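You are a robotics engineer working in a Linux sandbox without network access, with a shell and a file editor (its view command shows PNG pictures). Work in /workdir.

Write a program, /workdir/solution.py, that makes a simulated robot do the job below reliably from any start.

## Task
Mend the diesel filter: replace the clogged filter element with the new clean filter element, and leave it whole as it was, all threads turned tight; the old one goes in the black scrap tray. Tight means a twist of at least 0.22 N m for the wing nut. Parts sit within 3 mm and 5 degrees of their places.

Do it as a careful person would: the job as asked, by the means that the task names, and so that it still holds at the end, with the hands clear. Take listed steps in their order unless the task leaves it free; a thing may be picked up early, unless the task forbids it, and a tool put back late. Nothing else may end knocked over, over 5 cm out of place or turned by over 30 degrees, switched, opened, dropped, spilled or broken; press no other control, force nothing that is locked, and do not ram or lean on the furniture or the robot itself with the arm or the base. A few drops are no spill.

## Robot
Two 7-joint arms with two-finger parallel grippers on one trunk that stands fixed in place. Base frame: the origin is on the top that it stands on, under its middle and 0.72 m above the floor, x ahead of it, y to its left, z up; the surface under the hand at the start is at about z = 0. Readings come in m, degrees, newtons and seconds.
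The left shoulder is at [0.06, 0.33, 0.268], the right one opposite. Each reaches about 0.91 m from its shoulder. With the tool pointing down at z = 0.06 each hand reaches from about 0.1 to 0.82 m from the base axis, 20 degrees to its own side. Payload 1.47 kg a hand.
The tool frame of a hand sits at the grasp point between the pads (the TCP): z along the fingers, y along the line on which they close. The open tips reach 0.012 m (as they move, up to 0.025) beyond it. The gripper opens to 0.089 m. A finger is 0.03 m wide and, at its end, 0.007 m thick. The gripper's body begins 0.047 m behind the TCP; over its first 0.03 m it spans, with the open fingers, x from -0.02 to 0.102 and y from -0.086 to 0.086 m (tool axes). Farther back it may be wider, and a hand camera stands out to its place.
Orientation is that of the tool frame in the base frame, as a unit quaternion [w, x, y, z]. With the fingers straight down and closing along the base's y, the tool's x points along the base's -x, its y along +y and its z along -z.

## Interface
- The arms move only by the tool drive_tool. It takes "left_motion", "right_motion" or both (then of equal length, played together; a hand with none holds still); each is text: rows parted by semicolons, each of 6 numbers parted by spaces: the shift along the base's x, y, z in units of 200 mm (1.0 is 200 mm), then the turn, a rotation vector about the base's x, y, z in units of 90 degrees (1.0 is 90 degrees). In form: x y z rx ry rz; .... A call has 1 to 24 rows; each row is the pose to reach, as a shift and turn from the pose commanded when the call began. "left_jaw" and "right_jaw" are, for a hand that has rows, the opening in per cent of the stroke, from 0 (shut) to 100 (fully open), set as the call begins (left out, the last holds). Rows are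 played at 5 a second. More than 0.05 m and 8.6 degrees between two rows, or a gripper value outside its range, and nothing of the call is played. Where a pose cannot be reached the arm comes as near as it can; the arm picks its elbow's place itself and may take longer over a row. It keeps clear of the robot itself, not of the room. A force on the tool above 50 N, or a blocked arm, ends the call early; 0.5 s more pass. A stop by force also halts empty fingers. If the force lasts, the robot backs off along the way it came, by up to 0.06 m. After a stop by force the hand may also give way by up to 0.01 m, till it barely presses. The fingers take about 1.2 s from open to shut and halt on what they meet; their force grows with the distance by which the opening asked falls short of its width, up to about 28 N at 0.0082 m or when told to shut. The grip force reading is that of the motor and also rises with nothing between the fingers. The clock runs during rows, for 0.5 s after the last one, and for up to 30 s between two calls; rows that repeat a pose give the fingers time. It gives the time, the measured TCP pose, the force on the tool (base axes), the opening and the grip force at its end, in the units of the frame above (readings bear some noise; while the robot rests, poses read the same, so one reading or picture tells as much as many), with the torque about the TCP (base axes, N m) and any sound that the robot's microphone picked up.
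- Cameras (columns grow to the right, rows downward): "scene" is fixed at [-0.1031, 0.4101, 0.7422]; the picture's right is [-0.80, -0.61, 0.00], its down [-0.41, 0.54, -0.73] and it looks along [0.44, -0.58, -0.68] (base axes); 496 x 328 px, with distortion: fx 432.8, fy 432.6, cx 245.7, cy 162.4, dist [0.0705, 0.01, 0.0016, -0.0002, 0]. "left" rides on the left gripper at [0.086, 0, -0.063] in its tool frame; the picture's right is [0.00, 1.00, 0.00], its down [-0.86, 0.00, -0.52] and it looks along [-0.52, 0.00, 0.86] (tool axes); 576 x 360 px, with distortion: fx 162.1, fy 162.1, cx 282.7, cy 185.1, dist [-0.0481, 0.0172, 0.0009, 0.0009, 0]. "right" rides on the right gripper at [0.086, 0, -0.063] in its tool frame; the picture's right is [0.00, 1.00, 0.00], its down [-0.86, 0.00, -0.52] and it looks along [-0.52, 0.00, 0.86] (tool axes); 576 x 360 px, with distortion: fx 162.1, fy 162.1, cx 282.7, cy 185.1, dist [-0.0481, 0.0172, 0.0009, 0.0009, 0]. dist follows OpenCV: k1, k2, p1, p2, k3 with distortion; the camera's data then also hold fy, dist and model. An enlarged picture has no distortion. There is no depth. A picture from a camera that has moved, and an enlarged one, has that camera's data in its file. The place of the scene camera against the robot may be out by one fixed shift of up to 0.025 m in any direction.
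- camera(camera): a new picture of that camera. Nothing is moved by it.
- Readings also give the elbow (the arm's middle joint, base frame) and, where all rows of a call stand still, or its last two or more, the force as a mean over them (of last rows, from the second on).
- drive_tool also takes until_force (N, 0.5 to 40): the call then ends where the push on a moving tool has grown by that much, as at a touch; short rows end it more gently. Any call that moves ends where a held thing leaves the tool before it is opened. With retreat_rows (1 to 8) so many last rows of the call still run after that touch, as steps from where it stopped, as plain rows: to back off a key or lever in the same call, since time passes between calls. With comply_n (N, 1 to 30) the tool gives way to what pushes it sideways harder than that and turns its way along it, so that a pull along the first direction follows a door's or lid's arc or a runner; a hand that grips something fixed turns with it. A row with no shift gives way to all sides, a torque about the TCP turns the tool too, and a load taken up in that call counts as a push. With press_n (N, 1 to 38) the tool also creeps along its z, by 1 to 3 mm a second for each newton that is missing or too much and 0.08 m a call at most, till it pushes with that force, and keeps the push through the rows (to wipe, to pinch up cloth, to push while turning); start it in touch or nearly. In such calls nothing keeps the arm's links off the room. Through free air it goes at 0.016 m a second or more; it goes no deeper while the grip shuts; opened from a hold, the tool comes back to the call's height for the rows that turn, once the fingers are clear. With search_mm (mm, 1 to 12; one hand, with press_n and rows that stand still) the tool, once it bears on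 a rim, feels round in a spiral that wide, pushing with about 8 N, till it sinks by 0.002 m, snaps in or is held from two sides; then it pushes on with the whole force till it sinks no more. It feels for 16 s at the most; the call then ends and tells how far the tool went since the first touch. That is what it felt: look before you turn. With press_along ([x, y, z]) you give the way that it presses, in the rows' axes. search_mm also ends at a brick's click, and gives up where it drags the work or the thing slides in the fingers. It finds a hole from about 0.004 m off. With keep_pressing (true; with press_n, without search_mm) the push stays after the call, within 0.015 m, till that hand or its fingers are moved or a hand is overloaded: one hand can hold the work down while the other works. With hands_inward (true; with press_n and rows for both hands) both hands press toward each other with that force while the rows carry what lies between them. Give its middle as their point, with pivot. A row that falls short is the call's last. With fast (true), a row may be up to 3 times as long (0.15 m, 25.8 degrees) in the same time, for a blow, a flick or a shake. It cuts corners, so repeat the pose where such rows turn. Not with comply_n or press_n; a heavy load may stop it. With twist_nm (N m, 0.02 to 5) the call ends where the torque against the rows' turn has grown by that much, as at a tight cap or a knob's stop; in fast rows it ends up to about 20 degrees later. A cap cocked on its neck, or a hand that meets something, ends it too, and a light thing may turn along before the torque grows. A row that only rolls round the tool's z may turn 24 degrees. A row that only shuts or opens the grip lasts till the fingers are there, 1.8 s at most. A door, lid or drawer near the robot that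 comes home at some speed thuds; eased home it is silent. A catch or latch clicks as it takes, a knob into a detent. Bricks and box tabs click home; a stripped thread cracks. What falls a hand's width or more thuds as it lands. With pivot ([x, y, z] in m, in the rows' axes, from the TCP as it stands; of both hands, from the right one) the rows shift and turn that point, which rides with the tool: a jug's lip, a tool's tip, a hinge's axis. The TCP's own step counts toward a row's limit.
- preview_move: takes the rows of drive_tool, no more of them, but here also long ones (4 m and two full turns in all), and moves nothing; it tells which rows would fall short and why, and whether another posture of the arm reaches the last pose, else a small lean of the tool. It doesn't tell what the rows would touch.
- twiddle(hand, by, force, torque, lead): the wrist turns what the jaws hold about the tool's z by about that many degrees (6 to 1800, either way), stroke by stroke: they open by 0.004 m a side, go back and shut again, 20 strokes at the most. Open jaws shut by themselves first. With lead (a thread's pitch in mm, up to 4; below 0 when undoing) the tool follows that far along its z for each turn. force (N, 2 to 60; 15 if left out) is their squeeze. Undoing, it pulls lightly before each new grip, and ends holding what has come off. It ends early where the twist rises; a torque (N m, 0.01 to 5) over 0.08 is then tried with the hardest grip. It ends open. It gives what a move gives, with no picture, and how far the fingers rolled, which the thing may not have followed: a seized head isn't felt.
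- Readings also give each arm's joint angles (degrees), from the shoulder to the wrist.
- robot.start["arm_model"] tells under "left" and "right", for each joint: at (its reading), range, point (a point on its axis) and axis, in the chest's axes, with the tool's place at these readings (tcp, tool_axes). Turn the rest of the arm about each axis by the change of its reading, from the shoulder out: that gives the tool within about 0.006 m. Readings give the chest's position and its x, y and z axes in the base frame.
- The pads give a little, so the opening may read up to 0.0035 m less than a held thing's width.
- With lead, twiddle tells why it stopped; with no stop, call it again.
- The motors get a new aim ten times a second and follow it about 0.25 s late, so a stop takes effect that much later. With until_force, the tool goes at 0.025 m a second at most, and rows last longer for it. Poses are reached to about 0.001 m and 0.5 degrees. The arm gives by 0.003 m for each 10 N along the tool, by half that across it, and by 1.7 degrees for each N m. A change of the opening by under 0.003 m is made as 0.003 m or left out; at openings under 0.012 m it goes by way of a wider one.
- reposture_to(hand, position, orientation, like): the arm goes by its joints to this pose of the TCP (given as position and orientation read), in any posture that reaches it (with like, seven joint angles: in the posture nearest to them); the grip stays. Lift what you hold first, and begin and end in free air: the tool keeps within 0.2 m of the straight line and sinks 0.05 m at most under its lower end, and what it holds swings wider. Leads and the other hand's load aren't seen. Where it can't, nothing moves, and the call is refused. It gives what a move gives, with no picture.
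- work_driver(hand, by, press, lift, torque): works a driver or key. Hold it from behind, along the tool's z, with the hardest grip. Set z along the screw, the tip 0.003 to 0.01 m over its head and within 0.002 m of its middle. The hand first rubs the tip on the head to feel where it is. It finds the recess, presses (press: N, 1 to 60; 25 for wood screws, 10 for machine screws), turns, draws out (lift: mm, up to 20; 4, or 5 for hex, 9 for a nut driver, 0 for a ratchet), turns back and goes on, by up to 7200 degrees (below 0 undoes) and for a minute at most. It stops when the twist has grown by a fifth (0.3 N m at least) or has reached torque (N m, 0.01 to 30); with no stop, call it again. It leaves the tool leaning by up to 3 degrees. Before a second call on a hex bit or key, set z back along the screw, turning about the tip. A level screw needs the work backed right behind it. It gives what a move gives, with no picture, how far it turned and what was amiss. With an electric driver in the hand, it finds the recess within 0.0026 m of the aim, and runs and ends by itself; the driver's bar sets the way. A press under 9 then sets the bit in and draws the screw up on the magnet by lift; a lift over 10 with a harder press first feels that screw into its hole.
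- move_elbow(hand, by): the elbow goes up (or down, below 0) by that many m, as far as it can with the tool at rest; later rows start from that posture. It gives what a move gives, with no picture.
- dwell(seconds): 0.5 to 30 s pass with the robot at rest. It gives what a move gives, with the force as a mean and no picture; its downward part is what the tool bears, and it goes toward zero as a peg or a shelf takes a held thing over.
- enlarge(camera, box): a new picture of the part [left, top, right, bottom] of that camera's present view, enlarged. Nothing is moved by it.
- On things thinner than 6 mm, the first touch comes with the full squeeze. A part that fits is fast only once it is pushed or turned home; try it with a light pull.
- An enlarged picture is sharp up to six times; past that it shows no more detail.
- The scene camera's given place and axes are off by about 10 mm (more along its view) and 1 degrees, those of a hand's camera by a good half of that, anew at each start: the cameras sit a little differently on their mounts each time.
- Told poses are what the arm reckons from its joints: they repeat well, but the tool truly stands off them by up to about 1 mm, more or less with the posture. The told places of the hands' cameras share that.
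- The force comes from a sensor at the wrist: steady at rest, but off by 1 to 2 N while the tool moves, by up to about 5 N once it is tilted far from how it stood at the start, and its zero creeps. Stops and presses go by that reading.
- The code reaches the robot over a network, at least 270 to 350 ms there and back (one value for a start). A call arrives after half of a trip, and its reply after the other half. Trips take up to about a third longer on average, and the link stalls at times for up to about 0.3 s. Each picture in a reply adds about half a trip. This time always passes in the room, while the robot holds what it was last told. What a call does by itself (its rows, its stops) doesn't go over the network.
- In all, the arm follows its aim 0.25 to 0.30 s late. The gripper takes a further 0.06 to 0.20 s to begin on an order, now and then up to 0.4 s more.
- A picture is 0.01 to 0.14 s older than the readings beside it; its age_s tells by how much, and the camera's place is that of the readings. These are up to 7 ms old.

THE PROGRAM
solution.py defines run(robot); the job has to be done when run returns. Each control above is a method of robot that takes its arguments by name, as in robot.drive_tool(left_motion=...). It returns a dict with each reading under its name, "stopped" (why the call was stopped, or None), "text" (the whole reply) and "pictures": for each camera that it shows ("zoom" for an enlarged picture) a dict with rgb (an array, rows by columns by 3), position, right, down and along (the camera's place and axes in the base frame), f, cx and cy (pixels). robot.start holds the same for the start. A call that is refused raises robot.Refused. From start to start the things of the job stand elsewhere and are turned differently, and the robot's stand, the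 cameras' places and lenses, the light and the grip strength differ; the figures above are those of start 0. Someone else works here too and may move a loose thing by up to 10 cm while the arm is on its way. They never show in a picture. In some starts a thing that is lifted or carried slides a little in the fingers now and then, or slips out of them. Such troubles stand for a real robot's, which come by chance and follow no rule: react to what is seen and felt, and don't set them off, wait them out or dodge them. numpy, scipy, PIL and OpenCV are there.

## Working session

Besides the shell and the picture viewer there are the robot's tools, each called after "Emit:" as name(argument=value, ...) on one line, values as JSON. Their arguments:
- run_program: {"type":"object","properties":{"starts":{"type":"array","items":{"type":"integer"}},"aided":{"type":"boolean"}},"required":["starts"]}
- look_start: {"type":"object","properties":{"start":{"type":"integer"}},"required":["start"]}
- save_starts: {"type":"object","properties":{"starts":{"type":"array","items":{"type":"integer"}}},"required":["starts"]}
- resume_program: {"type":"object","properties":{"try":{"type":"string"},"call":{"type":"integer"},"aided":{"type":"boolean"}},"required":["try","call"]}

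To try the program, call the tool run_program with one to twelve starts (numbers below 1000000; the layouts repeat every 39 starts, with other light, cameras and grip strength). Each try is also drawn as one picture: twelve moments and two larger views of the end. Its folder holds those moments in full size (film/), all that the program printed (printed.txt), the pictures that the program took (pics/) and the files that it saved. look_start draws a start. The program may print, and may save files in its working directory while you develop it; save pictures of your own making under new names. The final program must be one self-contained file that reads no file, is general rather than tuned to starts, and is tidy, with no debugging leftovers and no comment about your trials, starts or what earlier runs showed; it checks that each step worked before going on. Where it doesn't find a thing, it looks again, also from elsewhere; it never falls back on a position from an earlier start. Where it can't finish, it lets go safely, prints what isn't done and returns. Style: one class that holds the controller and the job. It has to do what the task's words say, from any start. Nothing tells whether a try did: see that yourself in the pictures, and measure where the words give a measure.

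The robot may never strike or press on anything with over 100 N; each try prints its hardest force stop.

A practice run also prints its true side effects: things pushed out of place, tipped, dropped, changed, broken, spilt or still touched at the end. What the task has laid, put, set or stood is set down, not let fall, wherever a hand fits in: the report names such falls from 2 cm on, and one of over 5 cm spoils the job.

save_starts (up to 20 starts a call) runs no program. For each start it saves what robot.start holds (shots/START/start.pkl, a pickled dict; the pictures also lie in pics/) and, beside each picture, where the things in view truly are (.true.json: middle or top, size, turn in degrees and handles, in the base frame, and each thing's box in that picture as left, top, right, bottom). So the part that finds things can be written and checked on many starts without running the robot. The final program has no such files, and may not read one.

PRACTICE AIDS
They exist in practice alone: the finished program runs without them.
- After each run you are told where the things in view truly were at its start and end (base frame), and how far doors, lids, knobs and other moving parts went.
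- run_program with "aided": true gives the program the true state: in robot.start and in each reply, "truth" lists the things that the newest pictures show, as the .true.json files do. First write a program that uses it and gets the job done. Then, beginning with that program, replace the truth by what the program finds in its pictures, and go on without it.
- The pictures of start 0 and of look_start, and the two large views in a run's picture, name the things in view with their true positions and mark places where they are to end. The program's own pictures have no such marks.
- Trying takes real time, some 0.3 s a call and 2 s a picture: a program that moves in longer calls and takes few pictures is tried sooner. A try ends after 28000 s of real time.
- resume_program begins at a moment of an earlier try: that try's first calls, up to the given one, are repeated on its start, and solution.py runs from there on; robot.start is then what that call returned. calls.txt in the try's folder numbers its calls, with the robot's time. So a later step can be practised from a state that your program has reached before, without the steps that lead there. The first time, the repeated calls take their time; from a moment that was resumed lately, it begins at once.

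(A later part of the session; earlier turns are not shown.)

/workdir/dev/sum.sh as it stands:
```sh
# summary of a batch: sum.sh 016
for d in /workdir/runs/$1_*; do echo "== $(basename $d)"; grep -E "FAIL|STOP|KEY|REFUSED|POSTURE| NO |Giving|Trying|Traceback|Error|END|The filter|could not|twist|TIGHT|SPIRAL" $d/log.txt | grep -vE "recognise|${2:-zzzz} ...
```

```bash
cd /workdir && sh dev/sum.sh 035 "twist| NO " 220; tail -40 runs/035_start113/log.txt
```

```text
== 035_start113
 431 #226    FAIL pick_up the open fingers have met something p=[255.5 238.0 91.5] yaw=-110 roll=1 tilt=-0 F=[0.1 0.  1. ] Tz=-0.02 gap=78.1 j3=23
Trying again: the open fingers have met something.
 432 #227    TIGHT -24 right [255.4 238.0 91.4] [-109.8   -0.1]
 435 #228      TIGHT -23 right [255.4 238.0 206.0] [-106.6    0. ]
 441 #232    FAIL pick_up the clean element is not where it was p=[255.5 237.9 140.6] yaw=-50 roll=-59 tilt=0 F=[0.1 0.4 0.2] Tz=-0.02 gap=78.1 j3=25
Trying again: the clean element is not where it was.
 445 #233    TIGHT -30 right [255.5 237.9 140.5] [-49.9   0.1]
 447 #234   TIGHT -30 right [255.5 237.4 349.0] [-49.9   0.1]
 449 #235 KEY right hand out of reach, approached as far as the arm can row 8 (row 8: the arm would meet the other arm; short by 0.008 m and 0.0 degrees)
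Trying again: the arm could not follow its way.
 450 #236    TIGHT -30 right [237.7 185.2 445.9] [-49.9   0.1]
 452 #237   TIGHT -33 right [227.1 153.3 480.5] [-49.9  -0.1]
 453 #238 KEY right hand out of reach, approached as far as the arm can row 1 (row 1: the arm would meet the other arm; short by 0.032 m and 0.0 degrees)
Trying again: the arm could not follow its way.
 454 #239    TIGHT -30 right [237.9 184.6 446.0] [-49.9  -0.1]
 455 #240   TIGHT -33 right [227.4 154.0 480.3] [-49.9   0.1]
 456 #241 KEY right hand out of reach, approached as far as the arm can row 1 (row 1: the arm would meet the other arm; short by 0.032 m and 0.0 degrees)
Trying again: the arm could not follow its way.
 458 #242    TIGHT -30 right [238.0 184.6 446.0] [-49.9   0.1]
 459 #243   TIGHT -33 right [227.4 154.0 480.3] [-49.9   0.1]
 460 #244 KEY right hand out of reach, approached as far as the arm can row 1 (row 1: the arm would meet the other arm; short by 0.032 m and 0.0 degrees)
Trying again: the arm could not follow its way.
 461 #245    TIGHT -30 right [238.0 184.6 446.0] [-49.9   0.1]
 462 #246   TIGHT -33 right [227.4 154.0 480.3] [-49.9   0.1]
 464 #247 KEY right hand out of reach, approached as far as the arm can row 1 (row 1: the arm would meet the other arm; short by 0.032 m and 0.0 degrees)
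Trying again: the arm could not follow its way.
 465 #248    TIGHT -30 right [238.0 184.6 446.0] [-49.9   0.1]
 466 #249   TIGHT -33 right [227.4 154.0 480.3] [-49.9   0.1]
 467 #250 KEY right hand out of reach, approached as far as the arm can row 1 (row 1: the arm would meet the other arm; short by 0.032 m and 0.0 degrees)
Giving up: the arm could not follow its way. Not done: put on the clean element, put on the clamp cup, put on the lid, put on the wing nut, tighten the wing nut.
 468 #251     TIGHT -30 right [238.0 184.6 446.0] [-49.9   0.1]
 469 #252    TIGHT -30 right [238.0 184.6 446.0] [-49.9   0.1]
END real 548 cpu 29 elbow-wall 0.168 right set_in_tray 209 elbow-dev 0.094 right set_in_tray 208
== 035_start114
 438 #227   STOP stopped in row 5 (right hand): the held thing left the tool; the commanded pose is now the measured one
 438 #227   FAIL slip_on_stud the part has slipped from the fingers p=[170.4 45.4 253.7] yaw=-110 roll=4 tilt=0 F=[0.1 0.1 0.5] Tz=-0.01 gap=17.5 j3=26
Trying again: the part has slipped from the fingers.
 476 #250   SPIRAL offset new [0.0 2.4 0.0] 2.4
 531 #278   STOP stopped in row 1 (right hand): the held thing left the tool; the commanded pose is now the measured one
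 531 #278   FAIL slip_on_stud the part has slipped from the fingers p=[551.0 -210.6 54.1] yaw=-173 roll=6 tilt=0 F=[ 0.  -0.4  0. ] Tz=-0.01 gap=0.0 j3=2
Trying again: the part has slipped from the fingers.
 572 #300   SPIRAL offset cup [0.7 -3.7 0.0] 3.8
 591 #308   SPIRAL 4 ): it sank and bears again, or is held from two sides; the commanded pose is now t [[0.0001, 0.0027, -0.0541]] [0.259, -0.083, 0.076]
 623 #328   SPIRAL offset lid [-1.6 -1.0 0.0] 1.9
 682 #357   SPIRAL offset nut [-1.5 2.6 0.0] 3.0
 696 #364   SPIRAL 4 ): it sank and bears again, or is held from two sides; the commanded pose is now t [[0.0014, -0.0033, -0.0095]] [0.259, -0.084, 0.076]
The filter has its clean element and is tight; the clogged element is in the scrap tray.
END real 1404 cpu 50 elbow-wall 0.465 right pick_up 292 elbow-dev 0.092 right calibrate_camera 19
== 035_start115
 448 #229   SPIRAL offset new [-2.9 2.1 0.0] 3.6
 505 #256   SPIRAL offset cup [-1.6 -1.6 0.0] 2.3
 554 #283   SPIRAL offset lid [-2.3 -0.8 0.0] 2.4
 582 #295   SPIRAL 4 ): it sank and bears again, or is held from two sides; the commanded pose is now t [[0.0002, -0.0004, -0.0137]] [0.202, -0.148, 0.076]
 620 #316   SPIRAL offset nut [1.4 -3.7 0.0] 4.0
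 635 #323   SPIRAL 4 ): it sank and bears again, or is held from two sides; the commanded pose is now t [[-0.0021, 0.0028, -0.0094]] [0.202, -0.148, 0.076]
The filter has its clean element and is tight; the clogged element is in the scrap tray.
END real 1375 cpu 50 elbow-wall 0.248 right calibrate_camera 32 elbow-dev 0.14 right unscrew_nut 62
== 035_start116
 489 #251   SPIRAL offset new [1.6 -2.8 0.0] 3.2
 547 #278   SPIRAL offset cup [-0.3 2.5 0.0] 2.6
 564 #285   SPIRAL 4 ): it sank and bears again, or is held from two sides; the commanded pose is now t [[-0.0001, -0.0038, -0.0549]] [0.179, -0.033, 0.076]
 603 #307   SPIRAL offset lid [1.1 1.1 0.0] 1.6
 630 #318   SPIRAL 4 ): it sank and bears again, or is held from two sides; the commanded pose is now t [[-0.0018, -0.0016, -0.0349]] [0.179, -0.033, 0.076]
 676 #343   SPIRAL offset nut [2.4 1.6 0.0] 2.9
 690 #350   SPIRAL 4 ): it sank and bears again, or is held from two sides; the commanded pose is now t [[-0.0018, -0.0026, -0.0094]] [0.179, -0.033, 0.076]
The filter has its clean element and is tight; the clogged element is in the scrap tray.
END real 1375 cpu 51 elbow-wall 0.238 right slip_on_stud 250 elbow-dev 0.146 right set_down 187
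== 035_start117
 451 #234   SPIRAL offset new [2.9 0.3 0.0] 2.9
 505 #260   SPIRAL offset cup [1.7 -0.4 0.0] 1.8
 548 #284   SPIRAL offset lid [2.2 -2.5 0.0] 3.3
 573 #294   SPIRAL 4 ): it sank and bears again, or is held from two sides; the commanded pose is now t [[-0.0022, 0.0019, -0.0352]] [0.197, 0.003, 0.076]
 614 #318   SPIRAL offset nut [-0.3 1.7 0.0] 1.7
 631 #327   SPIRAL 4 ): it sank and bears again, or is held from two sides; the commanded pose is now t [[-0.0001, -0.0015, -0.009]] [0.197, 0.003, 0.076]
The filter has its clean element and is tight; the clogged element is in the scrap tray.
END real 1303 cpu 47 elbow-wall 0.221 right set_in_tray 211 elbow-dev 0.064 right calibrate_camera 18
== 035_start119
 461 #228   SPIRAL offset new [0.4 2.6 0.0] 2.7
 490 #239   SPIRAL 4 ): it sank and bears again, or is held from two sides; the commanded pose is now t [[-0.0006, -0.0016, -0.0683]] [0.135, -0.161, 0.076]
 521 #257   SPIRAL offset cup [-1.5 -0.7 0.0] 1.7
 565 #280   SPIRAL offset lid [1.3 1.6 0.0] 2.0
 589 #289   SPIRAL 4 ): it sank and bears again, or is held from two sides; the commanded pose is now t [[-0.0008, -0.0017, -0.0319]] [0.135, -0.161, 0.076]
 634 #315   SPIRAL offset nut [-2.2 -0.2 0.0] 2.2
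 651 #324   SPIRAL 4 ): it sank and bears again, or is held from two sides; the commanded pose is now t [[0.0016, -0.001, -0.0089]] [0.135, -0.161, 0.076]
The filter has its clean element and is tight; the clogged element is in the scrap tray.
END real 1382 cpu 50 elbow-wall 0.241 right tighten_nut 381 elbow-dev 0.188 right unscrew_nut 66
== 035_start120
 432 #219   SPIRAL offset new [-0.7 -3.7 0.0] 3.7
 482 #244   SPIRAL offset new [2.9 0.4 0.0] 2.9
 501 #252   SPIRAL 4  [[-0.0023, -0.0006, -0.0799]] [0.196, -0.032, 0.076]
 542 #275   SPIRAL offset cup [0.5 -1.8 0.0] 1.8
 588 #301   SPIRAL offset lid [-1.8 1.0 0.0] 2.1
 612 #310   SPIRAL 4 ): it sank and bears again, or is held from two sides; the commanded pose is now t [[0.0016, -0.0017, -0.0352]] [0.196, -0.032, 0.076]
 649 #331   SPIRAL offset nut [-3.1 -0.1 0.0] 3.1
 667 #340   SPIRAL 4 ): it sank and bears again, or is held from two sides; the commanded pose is now t [[0.0033, -0.0013, -0.0095]] [0.195, -0.032, 0.076]
The filter has its clean element and is tight; the clogged element is in the scrap tray.
END real 1390 cpu 50 elbow-wall 0.2 right slip_on_stud 218 elbow-dev 0.082 right tighten_nut 365
== 035_start121
 446 #236   SPIRAL offset new [-2.2 -3.0 0.0] 3.7
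 508 #267   SPIRAL offset cup [-1.9 1.9 0.0] 2.7
 525 #275   SPIRAL 4 ): it sank and bears again, or is held from two sides; the commanded pose is now t [[0.0006, -0.0017, -0.054]] [0.162, 0.014, 0.076]
 556 #295   SPIRAL offset lid [-1.3 -2.2 0.0] 2.6
 613 #324   SPIRAL offset nut [-0.2 2.8 0.0] 2.8
 628 #332   SPIRAL 4 ): it sank and bears again, or is held from two sides; the commanded pose is now t [[0.0008, -0.004, -0.0095]] [0.161, 0.013, 0.076]
The filter has its clean element and is tight; the clogged element is in the scrap tray.
END real 1299 cpu 46 elbow-wall 0.176 right slip_on_stud 294 elbow-dev 0.142 right set_down 194
== 035_start122
 478 #247   SPIRAL offset new [0.7 3.7 0.0] 3.8
 539 #276   SPIRAL offset cup [-1.9 3.3 0.0] 3.8
 559 #285   SPIRAL 4 ): it sank and bears again, or is held from two sides; the commanded pose is now t [[0.0009, -0.0047, -0.055]] [0.196, -0.138, 0.076]
 596 #307   SPIRAL offset lid [-1.6 0.3 0.0] 1.6
 621 #317   SPIRAL 4 ): it sank and bears again, or is held from two sides; the commanded pose is now t [[-0.0002, -0.0011, -0.0139]] [0.196, -0.138, 0.076]
 661 #339   SPIRAL offset nut [-1.8 -0.5 0.0] 1.9
 676 #347   SPIRAL 4 ): it sank and bears again, or is held from two sides; the commanded pose is now t [[0.0007, 0.0, -0.0083]] [0.196, -0.138, 0.076]
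The filter has its clean element and is tight; the clogged element is in the scrap tray.
END real 1394 cpu 49 elbow-wall 0.234 right calibrate_camera 27 elbow-dev 0.184 right set_down 204
== 035_start123
 449 #240   SPIRAL offset new [-2.7 1.2 0.0] 3.0
 473 #250   SPIRAL 4  [[0.0016, -0.0016, -0.0804]] [0.24, -0.246, 0.076]
 507 #269   SPIRAL offset cup [0.8 3.7 0.0] 3.8
 524 #276   SPIRAL 4 ): it sank and bears again, or is held from two sides; the commanded pose is now t [[-0.0011, -0.0042, -0.0551]] [0.24, -0.246, 0.076]
 558 #297   SPIRAL offset lid [-3.8 -0.2 0.0] 3.8
 585 #307   SPIRAL 4 ): it sank and bears again, or is held from two sides; the commanded pose is now t [[0.0028, 0.0, -0.0356]] [0.24, -0.246, 0.076]
 622 #329   SPIRAL offset nut [-2.0 3.2 0.0] 3.8
 636 #336   SPIRAL 4 ): it sank and bears again, or is held from two sides; the commanded pose is now t [[0.0006, -0.0035, -0.0094]] [0.24, -0.246, 0.076]
The filter has its clean element and is tight; the clogged element is in the scrap tray.
END real 1321 cpu 49 elbow-wall 0.394 right calibrate_camera 30 elbow-dev 0.152 right unscrew_nut 59
== 035_start124
 476 #240   SPIRAL offset new [-2.6 2.6 0.0] 3.7
 497 #248   SPIRAL 4  [[0.0018, -0.0018, -0.0807]] [0.235, -0.167, 0.076]
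 536 #268   SPIRAL offset cup [3.4 0.6 0.0] 3.5
 553 #275   SPIRAL 4 ): it sank and bears again, or is held from two sides; the commanded pose is now t [[-0.0034, -0.0014, -0.0549]] [0.236, -0.167, 0.076]
 586 #295   SPIRAL offset lid [0.2 1.6 0.0] 1.6
 612 #306   SPIRAL 4 ): it sank and bears again, or is held from two sides; the commanded pose is now t [[-0.0009, -0.0018, -0.0344]] [0.235, -0.167, 0.076]
 654 #330   SPIRAL offset nut [-2.2 3.3 0.0] 4.0
 672 #338   SPIRAL 4 ): it sank and bears again, or is held from two sides; the commanded pose is now t [[0.0015, -0.0039, -0.0095]] [0.235, -0.167, 0.076]
The filter has its clean element and is tight; the clogged element is in the scrap tray.
END real 1363 cpu 49 elbow-wall 0.318 right calibrate_camera 34 elbow-dev 0.148 right unscrew_nut 62
== 035_start125
 504 #256   SPIRAL offset new [-0.8 -2.0 0.0] 2.1
 580 #292   SPIRAL offset cup [2.8 0.6 0.0] 2.9
 599 #300   SPIRAL 4 ): it sank and bears again, or is held from two sides; the commanded pose is now t [[-0.0016, -0.0005, -0.0539]] [0.194, 0.074, 0.076]
 632 #321   SPIRAL offset lid [-1.6 -0.3 0.0] 1.7
 656 #330   SPIRAL 4 ): it sank and bears again, or is held from two sides; the commanded pose is now t [[0.0007, -0.0005, -0.0341]] [0.194, 0.074, 0.076]
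 700 #354   SPIRAL offset nut [-1.4 3.2 0.0] 3.5
 716 #361   SPIRAL 4 ): it sank and bears again, or is held from two sides; the commanded pose is now t [[0.0017, -0.0038, -0.0095]] [0.194, 0.074, 0.076]
The filter has its clean element and is tight; the clogged element is in the scrap tray.
END real 1330 cpu 49 elbow-wall 0.164 right use 277 elbow-dev 0.096 left calibrate_camera 221
 441 #232      fit[38] new NO s=0.04 c=0.00 [250.0 217.0 0.0] y-0 t0 err=[54.0 -57.0 -0.5] tilt=0
 441 #232      fit[38] new NO s=0.06 c=0.17 [264.3 193.3 27.0] y-136 t90 err=[42.3 -53.7 -11.0] tilt=0
 441 #232      fit[38] new NO s=0.13 c=0.00 [242.1 209.8 13.6] y96 t30 err=[46.7 -45.1 7.9] tilt=0
 441 #232    FAIL pick_up the clean element is not where it was p=[255.5 237.9 140.6] yaw=-50 roll=-59 tilt=0 F=[0.1 0.4 0.2] Tz=-0.02 gap=78.1 j3=25
Trying again: the clean element is not where it was.
 441 #232 back_off
 445 #233    TIGHT -30 right [255.5 237.9 140.5] [-49.9   0.1]
 447 #234   TIGHT -30 right [255.5 237.4 349.0] [-49.9   0.1]
 449 #235 KEY right hand out of reach, approached as far as the arm can row 8 (row 8: the arm would meet the other arm; short by 0.008 m and 0.0 degrees)
Trying again: the arm could not follow its way.
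 449 #235 back_off
 450 #236    TIGHT -30 right [237.7 185.2 445.9] [-49.9   0.1]
 452 #237   TIGHT -33 right [227.1 153.3 480.5] [-49.9  -0.1]
 453 #238 KEY right hand out of reach, approached as far as the arm can row 1 (row 1: the arm would meet the other arm; short by 0.032 m and 0.0 degrees)
Trying again: the arm could not follow its way.
 453 #238 back_off
 454 #239    TIGHT -30 right [237.9 184.6 446.0] [-49.9  -0.1]
 455 #240   TIGHT -33 right [227.4 154.0 480.3] [-49.9   0.1]
 456 #241 KEY right hand out of reach, approached as far as the arm can row 1 (row 1: the arm would meet the other arm; short by 0.032 m and 0.0 degrees)
Trying again: the arm could not follow its way.
 456 #241 back_off
 458 #242    TIGHT -30 right [238.0 184.6 446.0] [-49.9   0.1]
 459 #243   TIGHT -33 right [227.4 154.0 480.3] [-49.9   0.1]
 460 #244 KEY right hand out of reach, approached as far as the arm can row 1 (row 1: the arm would meet the other arm; short by 0.032 m and 0.0 degrees)
Trying again: the arm could not follow its way.
 460 #244 back_off
 461 #245    TIGHT -30 right [238.0 184.6 446.0] [-49.9   0.1]
 462 #246   TIGHT -33 right [227.4 154.0 480.3] [-49.9   0.1]
 464 #247 KEY right hand out of reach, approached as far as the arm can row 1 (row 1: the arm would meet the other arm; short by 0.032 m and 0.0 degrees)
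Trying again: the arm could not follow its way.
 464 #247 back_off
 465 #248    TIGHT -30 right [238.0 184.6 446.0] [-49.9   0.1]
 466 #249   TIGHT -33 right [227.4 154.0 480.3] [-49.9   0.1]
 467 #250 KEY right hand out of reach, approached as far as the arm can row 1 (row 1: the arm would meet the other arm; short by 0.032 m and 0.0 degrees)
Giving up: the arm could not follow its way. Not done: put on the clean element, put on the clamp cup, put on the lid, put on the wing nut, tighten the wing nut.
 467 #250 leave
 467 #250  back_off
 468 #251     TIGHT -30 right [238.0 184.6 446.0] [-49.9   0.1]
 469 #252    TIGHT -30 right [238.0 184.6 446.0] [-49.9   0.1]
END real 548 cpu 29 elbow-wall 0.168 right set_in_tray 209 elbow-dev 0.094 right set_in_tray 208
```

```bash
cd /workdir && cat src/a_head.py
```

```text
"""Replace the clogged element of the diesel filter.

The filter is a stack on a centre stud: element, brass clamp cup, lid, wing nut. The robot unscrews the nut, lays
nut, lid and cup on the bench, sets the old element in the scrap tray, threads the new element, cup, lid and nut
back on, and tightens the nut against the wrist's torque sensor. Things are found by their colours and measured by
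fitting the edges of their shapes to enlarged hand camera pictures. Lengths are in m and angles in degrees.
"""
from itertools import product
from types import SimpleNamespace

import cv2
import numpy as np
from scipy.optimize import least_squares
from scipy.spatial import ConvexHull
from scipy.spatial.transform import Rotation

UP = np.array([0.0, 0.0, 1.0])

# The robot.
SHOULDERS = {"right": np.array([0.06, -0.33, 0.268]), "left": np.array([0.06, 0.33, 0.268])}
SIDES = {"right": 1, "left": -1}
UPPER_ARM, FOREARM, WRIST_OFFSET, HAND_LENGTH = 0.2977, 0.3511, 0.076, 0.2468
SHORTEST_REACH, LONGEST_REACH = 0.135, 0.633    # shoulder to wrist
LARGEST_ROLL = 150
ROW_UNITS = np.array([0.2] * 3 + [90] * 3)
STROKE = 0.0888             # the gripper's full opening
FINGER_TIPS = 0.025         # how far the finger tips reach beyond the TCP at most
PAD = 0.015                 # half the width of a finger
POLE = np.array([(0, 0, 0.03, 0.055), (0.035, 0, 0.1, 0.032), (-0.02, 0, 0.1, 0.035), (-0.09, 0, 0.1, 0.035),
                 (-0.12, 0, 0.79, 0.07)] + [(0.02 - 0.21 * z, 0, z, 0.025) for z in np.arange(0.14, 0.76, 0.035)])
FOLDING = [(0.3, 30, 0.42), (0.2, 65, 0.63), (0.2, 160, 0.63)]    # radius, bearing, height: from ready to at rest

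# The job.
STUD_TOP = 0.152
THREAD_START = 0.1425       # where the nut's base rests before the thread takes it
PITCH = 0.00125
TIGHT = 0.4                 # N m, well over the 0.22 that is asked
FIRM = 0.3                  # N m, enough where further turning adds no more
CRUISE = 0.18               # whatever hangs lowest from the hand travels at this height
KEEP_HAND = 0.015           # hands are changed only for this much more clearance
LEAFLET_TOP = 0.275
ROOMY = 0.035               # more clearance than this is no better
LEAST_TILT, LARGEST_TILT = -33, 60      # beyond these the camera or the wrist would meet the bench
LEANS = (0, -20, 20, -33, 33)           # tilts of the tool for getting a part out of a narrow place
BOWS = (0, -0.12, 0.12, -0.25, -0.4)    # how far a route may bow outward, as a share of its length
SURE = 0.44                 # a fit with this score ends a search
NUT_GAP = 0.058             # the open fingers pass the wings
TRIES = 8
STAND_OFF = 0.045           # a laden hand stays back by this much to see past its load
LOOKOUTS = np.array([(0.30, -0.12, 0.42), (0.27, 0.10, 0.42), (0.34, -0.32, 0.42), (0.22, -0.02, 0.45),
                     (0.44, -0.20, 0.42), (0.26, 0.24, 0.42)])
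CALIBRATION = [(0, 0, 0.3, 0), (0.03, 0.07, 0.22, 0), (0, 0, 0.205, 90), (0, 0, 0.205, 0), (0.03, -0.05, 0.205, -45),
               (0, 0, 0.205, -90)]      # views of the filter: back from it, aside, height, roll
MAP = np.stack(np.meshgrid(np.arange(-0.3, 1.1, 0.01), np.arange(-1.1, 0.7, 0.01), [0.0], indexing="ij"), -1)[:, :, 0]
SECTION_CELL = 0.00025


# ---------------------------------------------------------------- geometry

def unit(vectors):
    return vectors / (np.linalg.norm(vectors, axis=-1, keepdims=True) + 1e-12)


def wrap(angle):
    return (angle + 180) % 360 - 180


def turn(axis, angle):
    return Rotation.from_rotvec(np.radians(angle) * np.asarray(axis, float)).as_matrix()


def heading(vector):
    return np.degrees(np.arctan2(vector[..., 1], vector[..., 0]))


def direction(angle):
    return np.stack([np.cos(np.radians(angle)), np.sin(np.radians(angle)), np.zeros_like(angle, float)], -1)


def spread_out(points, distance, count):
    """The first so many of the points, leaving out those within that distance of an earlier one."""
    kept = []
    for point in points:
        if len(kept) < count and all(np.linalg.norm(point - other) > distance for other in kept):
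            kept.append(point)
    return kept


def stances_at(places, yaws, tilt=0):
    """A stance is a pose of the tool: x, y, z, yaw and tilt. These are all that join the places with the yaws."""
    return np.array([[*place, yaw, tilt] for place in np.atleast_2d(places) for yaw in yaws], float)


def tool_axes(stances):
    """Fingers down, turned by the yaw, then tilted about the closing line (above 0: the camera goes up)."""
    return Rotation.from_euler("ZY", stances[..., 3:] + (0, 180), degrees=True).as_matrix()


def shifted(stances, shift):
    return stances + shift @ np.eye(3, 5)


def drawn_back(stances, distance):
    return shifted(stances, -distance * tool_axes(stances)[..., 2])


def roll_at(hand, stances):
    """The roll of the wrist; it is 0 where the camera stands on the side away from the shoulder."""
    return wrap(heading(stances[..., :3] - SHOULDERS[hand]) - 180 - stances[..., 3])


def yaw_at(hand, place, roll):
    return heading(place - SHOULDERS[hand]) - 180 - roll


def polar_stance(hand, radius, bearing, height):
    """A stance given from the shoulder, its bearing counted toward the other arm, with no roll."""
    bearing *= SIDES[hand]
    return np.r_[(SHOULDERS[hand] + radius * direction(bearing))[:2], height, bearing - 180, 0]


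def arm_plane(hand, stances):
    """The arm's bearing, and its elbow and wrist (out, up) in the upright plane through the shoulder."""
    along = tool_axes(stances)[..., 2]
    flange = stances[..., :3] - HAND_LENGTH * along - SHOULDERS[hand]
    out = direction(heading(flange))
    wrist = flange - WRIST_OFFSET * unit(np.cross(np.cross(out, UP), along))
    wrist = np.stack([np.sum(wrist * out, -1), wrist[..., 2]], -1)
    span = np.linalg.norm(wrist, axis=-1)
    cosine = (UPPER_ARM ** 2 + span ** 2 - FOREARM ** 2) / (2 * UPPER_ARM * span)
    lean = np.arctan2(wrist[..., 0], wrist[..., 1]) - np.arccos(np.clip(cosine, -1, 1))
    return heading(flange), UPPER_ARM * np.stack([np.sin(lean), np.cos(lean)], -1), wrist


def upright_joints(hand, stances):
    """The joint angles with the whole arm in one upright plane; a sideways lean of the tool is left out."""
    bearing, elbow, wrist = arm_plane(hand, stances)
    shoulder = heading(elbow[..., ::-1]) - 10.2
    forearm = heading((wrist - elbow)[..., ::-1]) + 12.8
    roll = roll_at(hand, stances)
    bend = 180 - forearm - stances[..., 4] * np.cos(np.radians(roll))
    side, zero = SIDES[hand], np.zeros_like(roll)
    return wrap(np.stack([side * bearing, shoulder, zero, forearm - shoulder, zero, bend, side * roll], -1))


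def points_outward(hand, stances):
    """Whether the fingers point straight away from the shoulder. The arm gets there by its joints, as on the way the
    hand lines up with the forearm."""
    return (stances[..., 4] > 10) & (abs(roll_at(hand, stances)) < 4)


def sideways_lean(hand, stances):
    """How far the tool leans out of the arm's plane, which makes the elbow swing aside."""
    return abs(stances[:, 4] * np.sin(np.radians(roll_at(hand, stances))))


def strains_wrist(hand, stances):
    """Whether the wrist would roll too far, or the forearm turn too far about itself for a sideways lean."""
    twisted = (sideways_lean(hand, stances) > 1.7 * upright_joints(hand, stances)[:, 5]) & (abs(stances[:, 4]) > 10)
    return (abs(roll_at(hand, stances)) > LARGEST_ROLL) | (twisted & ~points_outward(hand, stances))


def arm_balls(hand, stances):
    """Balls (x, y, z, radius) that cover the arm, for each stance: the first five stay near the shoulder."""
    bearing, elbow, wrist = arm_plane(hand, stances)
    out, aside = direction(bearing), direction(bearing - 90 * SIDES[hand])
    origin = 0 * elbow
    forearm = wrist - elbow
    joints = [(origin - (0, 0.21), 0, 0.06), (origin - (0, 0.11), 0, 0.05), (origin, 0, 0.06), (origin, -0.085, 0.052),
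              (0.3 * elbow, -0.06, 0.05), (0.65 * elbow, 0, 0.06), (elbow, 0, 0.052), (elbow, 0.075, 0.05),
              (elbow + 0.4 * forearm, 0.01, 0.06), (elbow + 0.75 * forearm, 0.055, 0.045), (wrist, 0.075, 0.04),
              (wrist, 0, 0.045)]
    balls = [np.c_[SHOULDERS[hand] + at[:, :1] * out + at[:, 1:] * UP + offset * aside, np.full(len(at), radius)]
             for at, offset, radius in joints]
    return np.stack(balls, 1)


def hand_balls(stances, gap, load=()):
    """Balls that cover the gripper, its camera and its load, for each stance: the first eight are clear of the tips."""
    finger = [(0, 0.02, -0.11, 0.042), (0, 0.045 + gap / 4, -0.055, 0.022), (0, gap / 2 + 0.012, -0.018, 0.018),
              (-0.007, gap / 2 + 0.003, 0.014, 0.01), (0.007, gap / 2 + 0.003, 0.014, 0.01)]
    balls = np.array([(0.086, 0, -0.066, 0.02), (0.06, 0, -0.11, 0.016), (0, 0, -0.18, 0.047), (0, 0, -0.25, 0.047),
                      *[(x, side * y, z, radius) for x, y, z, radius in finger for side in (-1, 1)], *load])
    centres = stances[:, None, :3] + np.einsum("nij,bj->nbi", tool_axes(stances), balls[:, :3])
    return np.dstack([centres, np.broadcast_to(balls[:, 3], centres.shape[:2])])


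def gaps_to_balls(balls, others):
    """For each stance, the least gap between its balls and the others."""
    apart = np.linalg.norm(balls[..., :, None, :3] - others[..., None, :, :3], axis=-1)
    return (apart - balls[..., :, None, 3] - others[..., None, :, 3]).min((-1, -2))


def gaps_to_posts(balls, posts):
    """For each stance, the least gap between its balls and upright posts (x, y, radius, top)."""
    aside = np.hypot(balls[..., :1] - posts[:, 0], balls[..., 1:2] - posts[:, 1]) - posts[:, 2]
    above = balls[..., 2:3] - posts[:, 3]
    apart = np.hypot(np.maximum(aside, 0), np.maximum(above, 0)) + np.minimum(np.maximum(aside, above), 0)
    return (apart - balls[..., 3:]).min((-1, -2), initial=1)


def within_reach(hand, stances):
    """The stances, drawn in toward the shoulder where the arm could not stretch so far."""
    bearing, _, wrist = arm_plane(hand, stances)
    excess = wrist[:, 0] - np.sqrt(np.maximum(LONGEST_REACH ** 2 - wrist[:, 1] ** 2, 0))
    return np.c_[stances[:, :3] - np.maximum(excess, 0)[:, None] * direction(bearing), stances[:, 3:]]


def route(hand, start, goal, height, bow):
    """Legs of stances: up, across and down. Across runs round the shoulder, bowed outward by that share of its
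    length, and comes in several legs where the wrist rolls far."""
    outs = np.array([start[:3], goal[:3]]) - SHOULDERS[hand]
    radius, bearing = np.linspace(*np.c_[np.hypot(outs[:, 0], outs[:, 1]), heading(outs)], 20).T
    radius += bow * min(np.linalg.norm((goal - start)[:2]), 0.4) * np.sin(np.linspace(0, np.pi, 20))
    across = np.linspace(start, goal, 20)
    across[:, :3] = SHOULDERS[hand] + radius[:, None] * direction(bearing)
    across[:, 2] = height
    pieces = np.array_split(across, 1 + int(abs(roll_at(hand, goal) - roll_at(hand, start)) / 80))
    legs = [np.linspace(start, across[0], 8), *pieces, np.linspace(across[-1], goal, 8)]
    return [within_reach(hand, leg) for leg in legs]


def spaced(stances, step):
    """Stances along a way, no more than a step and 7.5 degrees apart; the first is left out."""
    stances = np.c_[stances[:, :3], np.unwrap(stances[:, 3], period=360), stances[:, 4]]
    moves = np.diff(stances, axis=0)
    sizes = np.maximum(np.linalg.norm(moves[:, :3], axis=1) / step, np.linalg.norm(moves[:, 3:], axis=1) / 7.5)
    progress = np.r_[0, np.cumsum(sizes)]
    marks = np.linspace(0, progress[-1], int(progress[-1]) + 2)[1:]
    return np.stack([np.interp(marks, progress, column) for column in stances.T], 1)


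# ---------------------------------------------------------------- shapes

def make_body(profiles, blocks):
    """The edges of a body made of turned profiles (r, z; counter-clockwise) and convex blocks, given in mm."""
    edges, walls, planes = [], [], []
    section = np.zeros((680, 200), np.uint8)
    for profile in profiles:
        line = np.array(profile, float) / 1000
        cv2.fillPoly(section, [np.rint(line / SECTION_CELL).astype(np.int32)], 1)
        sides = np.roll(line, -1, 0) - line
        normals = unit(sides)[:, ::-1] * (1, -1)
        for i, (r, z) in enumerate(line):
            if r > 0:
                out = direction(np.linspace(0, 360, 24 + int(r * 1500), endpoint=False))
                faces = [out * nr + UP * nz for nr, nz in normals[[i - 1, i]]]
                edges.append(np.stack([out * r + UP * z, np.cross(UP, out), *faces], 1))
            if r + abs(sides[i, 0]) > 0 and abs(normals[i, 0]) > 0.1:
                count = int(np.linalg.norm(sides[i]) * 500) + 1
                walls += [[*(line[i] + sides[i] * (k + 0.5) / count), *normals[i]] for k in range(count)]
    for block in blocks:
        hull = ConvexHull(np.array(block, float) / 1000)
        planes.append(np.unique(hull.equations.round(6), axis=0))
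        for face, others in enumerate(hull.neighbors):
            for k, other in enumerate(others):
                n1, n2 = hull.equations[[face, other], :3]
                if face < other and n1 @ n2 < 0.999:
                    a, b = hull.points[np.delete(hull.simplices[face], k)]
                    count = int(np.sqrt(np.linalg.norm(b - a) * 4500)) + 1
                    edges.append([[a + (b - a) * (i + 0.5) / count, unit(b - a), n1, n2] for i in range(count)])
    return SimpleNamespace(edges=np.concatenate(edges), walls=np.reshape(walls, (-1, 4)), planes=planes,
                           section=cv2.erode(section, np.ones((3, 3), np.uint8)))


def make_thing(label, colours, profiles=(), blocks=(), tilts=(0,), posts=(), **facts):
    body = make_body(profiles, blocks)
    points = body.edges[:, 0]
    radius, height = np.hypot(points[:, 0], points[:, 1]).max(), points[:, 2].max()
    return SimpleNamespace(label=label, colours=colours, profiles=profiles, blocks=blocks, tilts=tilts, posts=posts,
                           body=body, points=points, radius=radius, height=height, **facts)


def slab(half_length, half_width, height):
    return [(x * half_length, y * half_width, z) for x in (-1, 1) for y in (-1, 1) for z in (0, height)]


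BOWL = [(0, 8), (8, 8), (33, 20), (38.6, 51.5), (38.6, 53.5), (32, 53.5), (32, 22), (4, 22), (4, 150.7), (3, 152),
        (0, 152)]
ELEMENT = [(5.1, 0), (27, 0), (27, 3), (26.3, 3), (26.3, 71), (27, 71), (27, 75), (5.1, 75)]
CUP = [(5, 0), (20, 0), (20, 4), (12, 4), (12, 16), (5, 16)]
LID = [(4.4, 0), (31, 0), (31, 8), (39, 8), (39, 10.5), (34.5, 10.5), (34.5, 58), (34, 65), (29, 72), (15.2, 74),
       (15.2, 89), (4.4, 89)]
HUB = [(4.4, 0), (9, 0), (9, 12), (4.4, 12)]
WING = [(4.6, 12), (15.5, 23), (21, 22.6), (22.7, 14.4), (8.5, 0.2)]
WINGS = [[(side * x, y, z) for x, z in WING for y in (-1.9, 1.9)] for side in (-1, 1)]
FILTER_POSTS = [(0, 0, 0.104, 0), (0, 0, 0.04, 0.054), (0, 0, 0.006, STUD_TOP),
                *[(x, 0, 0.013, 0.045) for x in (-0.08, -0.055, 0.055, 0.08)],
                *[(0.023 * x, 0.022 * y, 0.018, 0.007) for x in range(-3, 4) for y in range(-2, 3)]]
TRAY_POSTS = [(0, 0, 0.096, 0), *[(0.0114 * x, 0.0106 * y, 0.004, 0.04) for x in range(-6, 7) for y in range(-6, 7)
                                  if 6 in (abs(x), abs(y))]]

# seat: the height of a part's base on the stud; grip: the TCP over that base; width: the gap between the pads;
# tilts: those at which it can come to rest; rights: a tilt from which it falls back upright; waist: where on its axis
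# it is taken when it has fallen over, and its width there; tops: the ends that may come up, as yaws of the tool from
# that axis; leans: tilts of the tool for taking it where it stands in a narrow place.
THINGS = {
    "filter": make_thing("filter", ("blue", "red"), [BOWL], [slab(85, 60, 7)], posts=FILTER_POSTS, floor=0.007),
    "tray": make_thing("scrap tray", ("dark",), [], [slab(67, 62, 40)], posts=TRAY_POSTS, floor=0.0045),
    "old": make_thing("clogged element", ("dark",), [ELEMENT], seat=0.022, grip=0.0855, width=0.053,
                      tilts=(0, 90), rights=90, waist=(0.0375, 0.053), tops=(180, 0), leans=LEANS[1:]),
    "new": make_thing("clean element", ("yellow", "pale"), [ELEMENT], seat=0.022, grip=0.0855, width=0.053,
                      tilts=(0, 90), rights=10, waist=(0.0375, 0.053), tops=(180, 0), leans=LEANS[1:]),
    "cup": make_thing("clamp cup", ("yellow",), [CUP], seat=0.097, grip=0.030, width=0.0235,
                      tilts=(0, 123, 180), rights=40, waist=(0.002, 0.04), tops=(180,), leans=LEANS),
    "lid": make_thing("lid", ("red",), [LID], seat=0.046, grip=0.0995, width=0.029,
                      tilts=(0, 93, 134), rights=10, waist=(0.04, 0.069), tops=(180,), leans=()),
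    "nut": make_thing("wing nut", ("grey",), [HUB], WINGS, seat=0.135, grip=0.0265, width=0.0175,
                      tilts=(0, 90, 123, 180), rights=30, waist=(0.0144, 0.045), tops=(180,), leans=LEANS),
}
PARTS = ("nut", "cup", "lid", "new", "old")
# Where a part does not stand out by its colour: on which thing, and at which points of it.
HIDING_PLACES = {"old": ("tray", np.array([(0, 0, 0.03)])),
                 "nut": ("filter", np.array([(x, y, 0.018) for x in (-0.045, 0.045) for y in (-0.04, 0.04)]))}


def filter_body(stack):
    """The bowl with the given parts seated on its stud; the nut is left out, as it turns."""
    parts = [THINGS[name] for name in stack if name != "nut"]
    seated = [np.add(profile, (0, 1000 * part.seat)) for part in parts for profile in part.profiles]
    return make_body([BOWL] + seated, THINGS["filter"].blocks)


def make_pose(place, axes):
    return SimpleNamespace(place=place, axes=axes)


def turned(pose, angles):
    """The pairs of place and axes for a pose turned about the upright by each of the angles."""
    return [(pose.place, turn(UP, angle) @ pose.axes) for angle in angles]


def turned_like(axes, earlier):
    """A round part does not show how it is turned about its own axis, so that is carried over from earlier axes."""
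    return axes @ turn(UP, heading(earlier[:, 0] @ axes))


def middle_of(thing, pose):
    return pose.place + pose.axes[:, 2] * thing.height / 2


def points_of(thing, pose):
    return thing.points @ pose.axes.T + pose.place


def bottom_of(thing, pose):
    return points_of(thing, pose)[:, 2].min()


def tilt_of(pose):
    return np.degrees(np.arccos(np.clip(pose.axes[2, 2], -1, 1)))


def is_upright(pose):
    return tilt_of(pose) < 15


def posts_of(thing, pose):
    """Upright posts (x, y, radius, top) that cover a thing; the first spans all of its footprint."""
    if thing.posts:
        return [(*(pose.place + pose.axes @ (x, y, 0))[:2], radius, top) for x, y, radius, top in thing.posts]
    middle, points = middle_of(thing, pose)[:2], points_of(thing, pose)
    return [(*middle, np.linalg.norm(points[:, :2] - middle, axis=1).max(), points[:, 2].max())]


def leaflet_posts(points, wall):
    """Posts over the points that the leaflet covers. It leans toward the wall, so they rise from its foot, the
    straight front edge of the points."""
    depths = points @ direction(heading(wall) + np.arange(-30, 31)).T
    depths -= depths.min(0, initial=1)
    depth = depths[:, np.sum(depths < 0.04, 0).argmax()]
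    return [(x, y, 0.012, top) for (x, y, _), top in zip(points, np.minimum(0.04 + 2 * depth, LEAFLET_TOP))]


def waist_stances(thing, pose, yaws, tilt, over_ground):
    """Stances that have a part's waist deep between the pads, with the finger tips at least so far over the ground."""
    height, width = thing.waist
    waist = pose.place + height * pose.axes[:, 2]
    depth = min((waist[2] - bottom_of(thing, pose) - over_ground) / direction(abs(tilt)).sum(), PAD)
    tips = FINGER_TIPS + 0.0004 - 2.5 * (width - 0.018) ** 2
    stances = stances_at(waist, yaws, tilt)
    return shifted(stances, tool_axes(stances) @ (np.sign(tilt) * (PAD - depth), 0, depth - tips))


def make_hold(stances, width, release, purpose, cost=0):
    """A way to take a part: the stances for it, the width between the pads, the tool's tilt for setting the part
    down, what the hold is good for (fitting the part, righting it or merely moving it) and what counts against it."""
    return SimpleNamespace(stances=stances, width=width, release=release, purpose=purpose, cost=cost)


def holds(thing, pose):
    """The ways to take a part in that pose, the most useful first."""
    axis, tilt, width = pose.axes[:, 2], tilt_of(pose), thing.waist[1]
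    all_round, both_ways = np.arange(0, 360, 10), np.array([0, 180])
    yaws = heading(pose.axes[:, 0]) + (both_ways if thing.blocks else all_round)
    if is_upright(pose):
        first = make_hold(stances_at(pose.place + thing.grip * axis, yaws), thing.width, 0, "fitting")
    else:
        yaws = yaws + 90 if tilt > 165 else heading(axis) + thing.tops
        in_one_go = tilt - thing.rights < LARGEST_TILT - LEAST_TILT + 10
        goal = thing.rights if in_one_go else max(rest for rest in thing.tilts if rest < tilt - 10)
        turning = max(tilt - goal, 0)
        lean = np.clip(min(LARGEST_TILT - turning, 90 - tilt), LEAST_TILT, 0)
        release = min(lean + turning, LARGEST_TILT)
        first = make_hold(waist_stances(thing, pose, yaws, lean, -0.0005), width, release, "righting")
    yaws = all_round if is_upright(pose) or thing.height < width else heading(axis) + both_ways
    return [first] + [make_hold(shifted(waist_stances(thing, pose, yaws, lean, 0.009), aside * direction(yaws)),
                                width, lean, "moving", 0.004 + 0.3 * abs(aside))
                      for lean in (thing.leans if is_upright(pose) else LEANS) for aside in (0, -0.011, 0.011)]


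def poses_over(point, thing, angles):
    """The poses of a thing, for each yaw, tilt and roll, with its middle over a point of the surface under it."""
    return [(point - np.r_[axes[:2, 2] * thing.height / 2, (thing.points @ axes[2]).min()], axes)
            for axes in Rotation.from_euler("ZYZ", angles, degrees=True).as_matrix()]


def resting_angles(thing, tilt):
    """The ways in which a thing can rest by itself at that tilt."""
    if tilt % 180 == 0:
        return [(yaw, tilt, 0) for yaw in (range(0, 180, 6) if thing.blocks else (0,))]
    rolls = (72, 90, 108) if thing.blocks and tilt == 90 else (90,)
    return [(yaw, tilt, roll) for yaw in range(0, 360, 15) for roll in rolls]


def leaning_angles(thing):
    """The ways in which a thing can lean against another, in coarse steps."""
    step, rolls = (24, np.arange(0, 180, 22.5)) if thing.blocks else (12, (0,))
    return [(yaw, tilt, roll) for tilt in range(18, 170, step) for roll in rolls
            for yaw in np.linspace(0, 360, int(360 / step * np.sin(np.radians(tilt))) + 1, endpoint=False)]


def lies_over(point, thing, pose):
    """Whether a point is over the footprint of the tray or of the filter's plate."""
    return np.all(abs((point - pose.place) @ pose.axes)[:2] < np.max(thing.blocks[0], 0)[:2] / 1000)
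```

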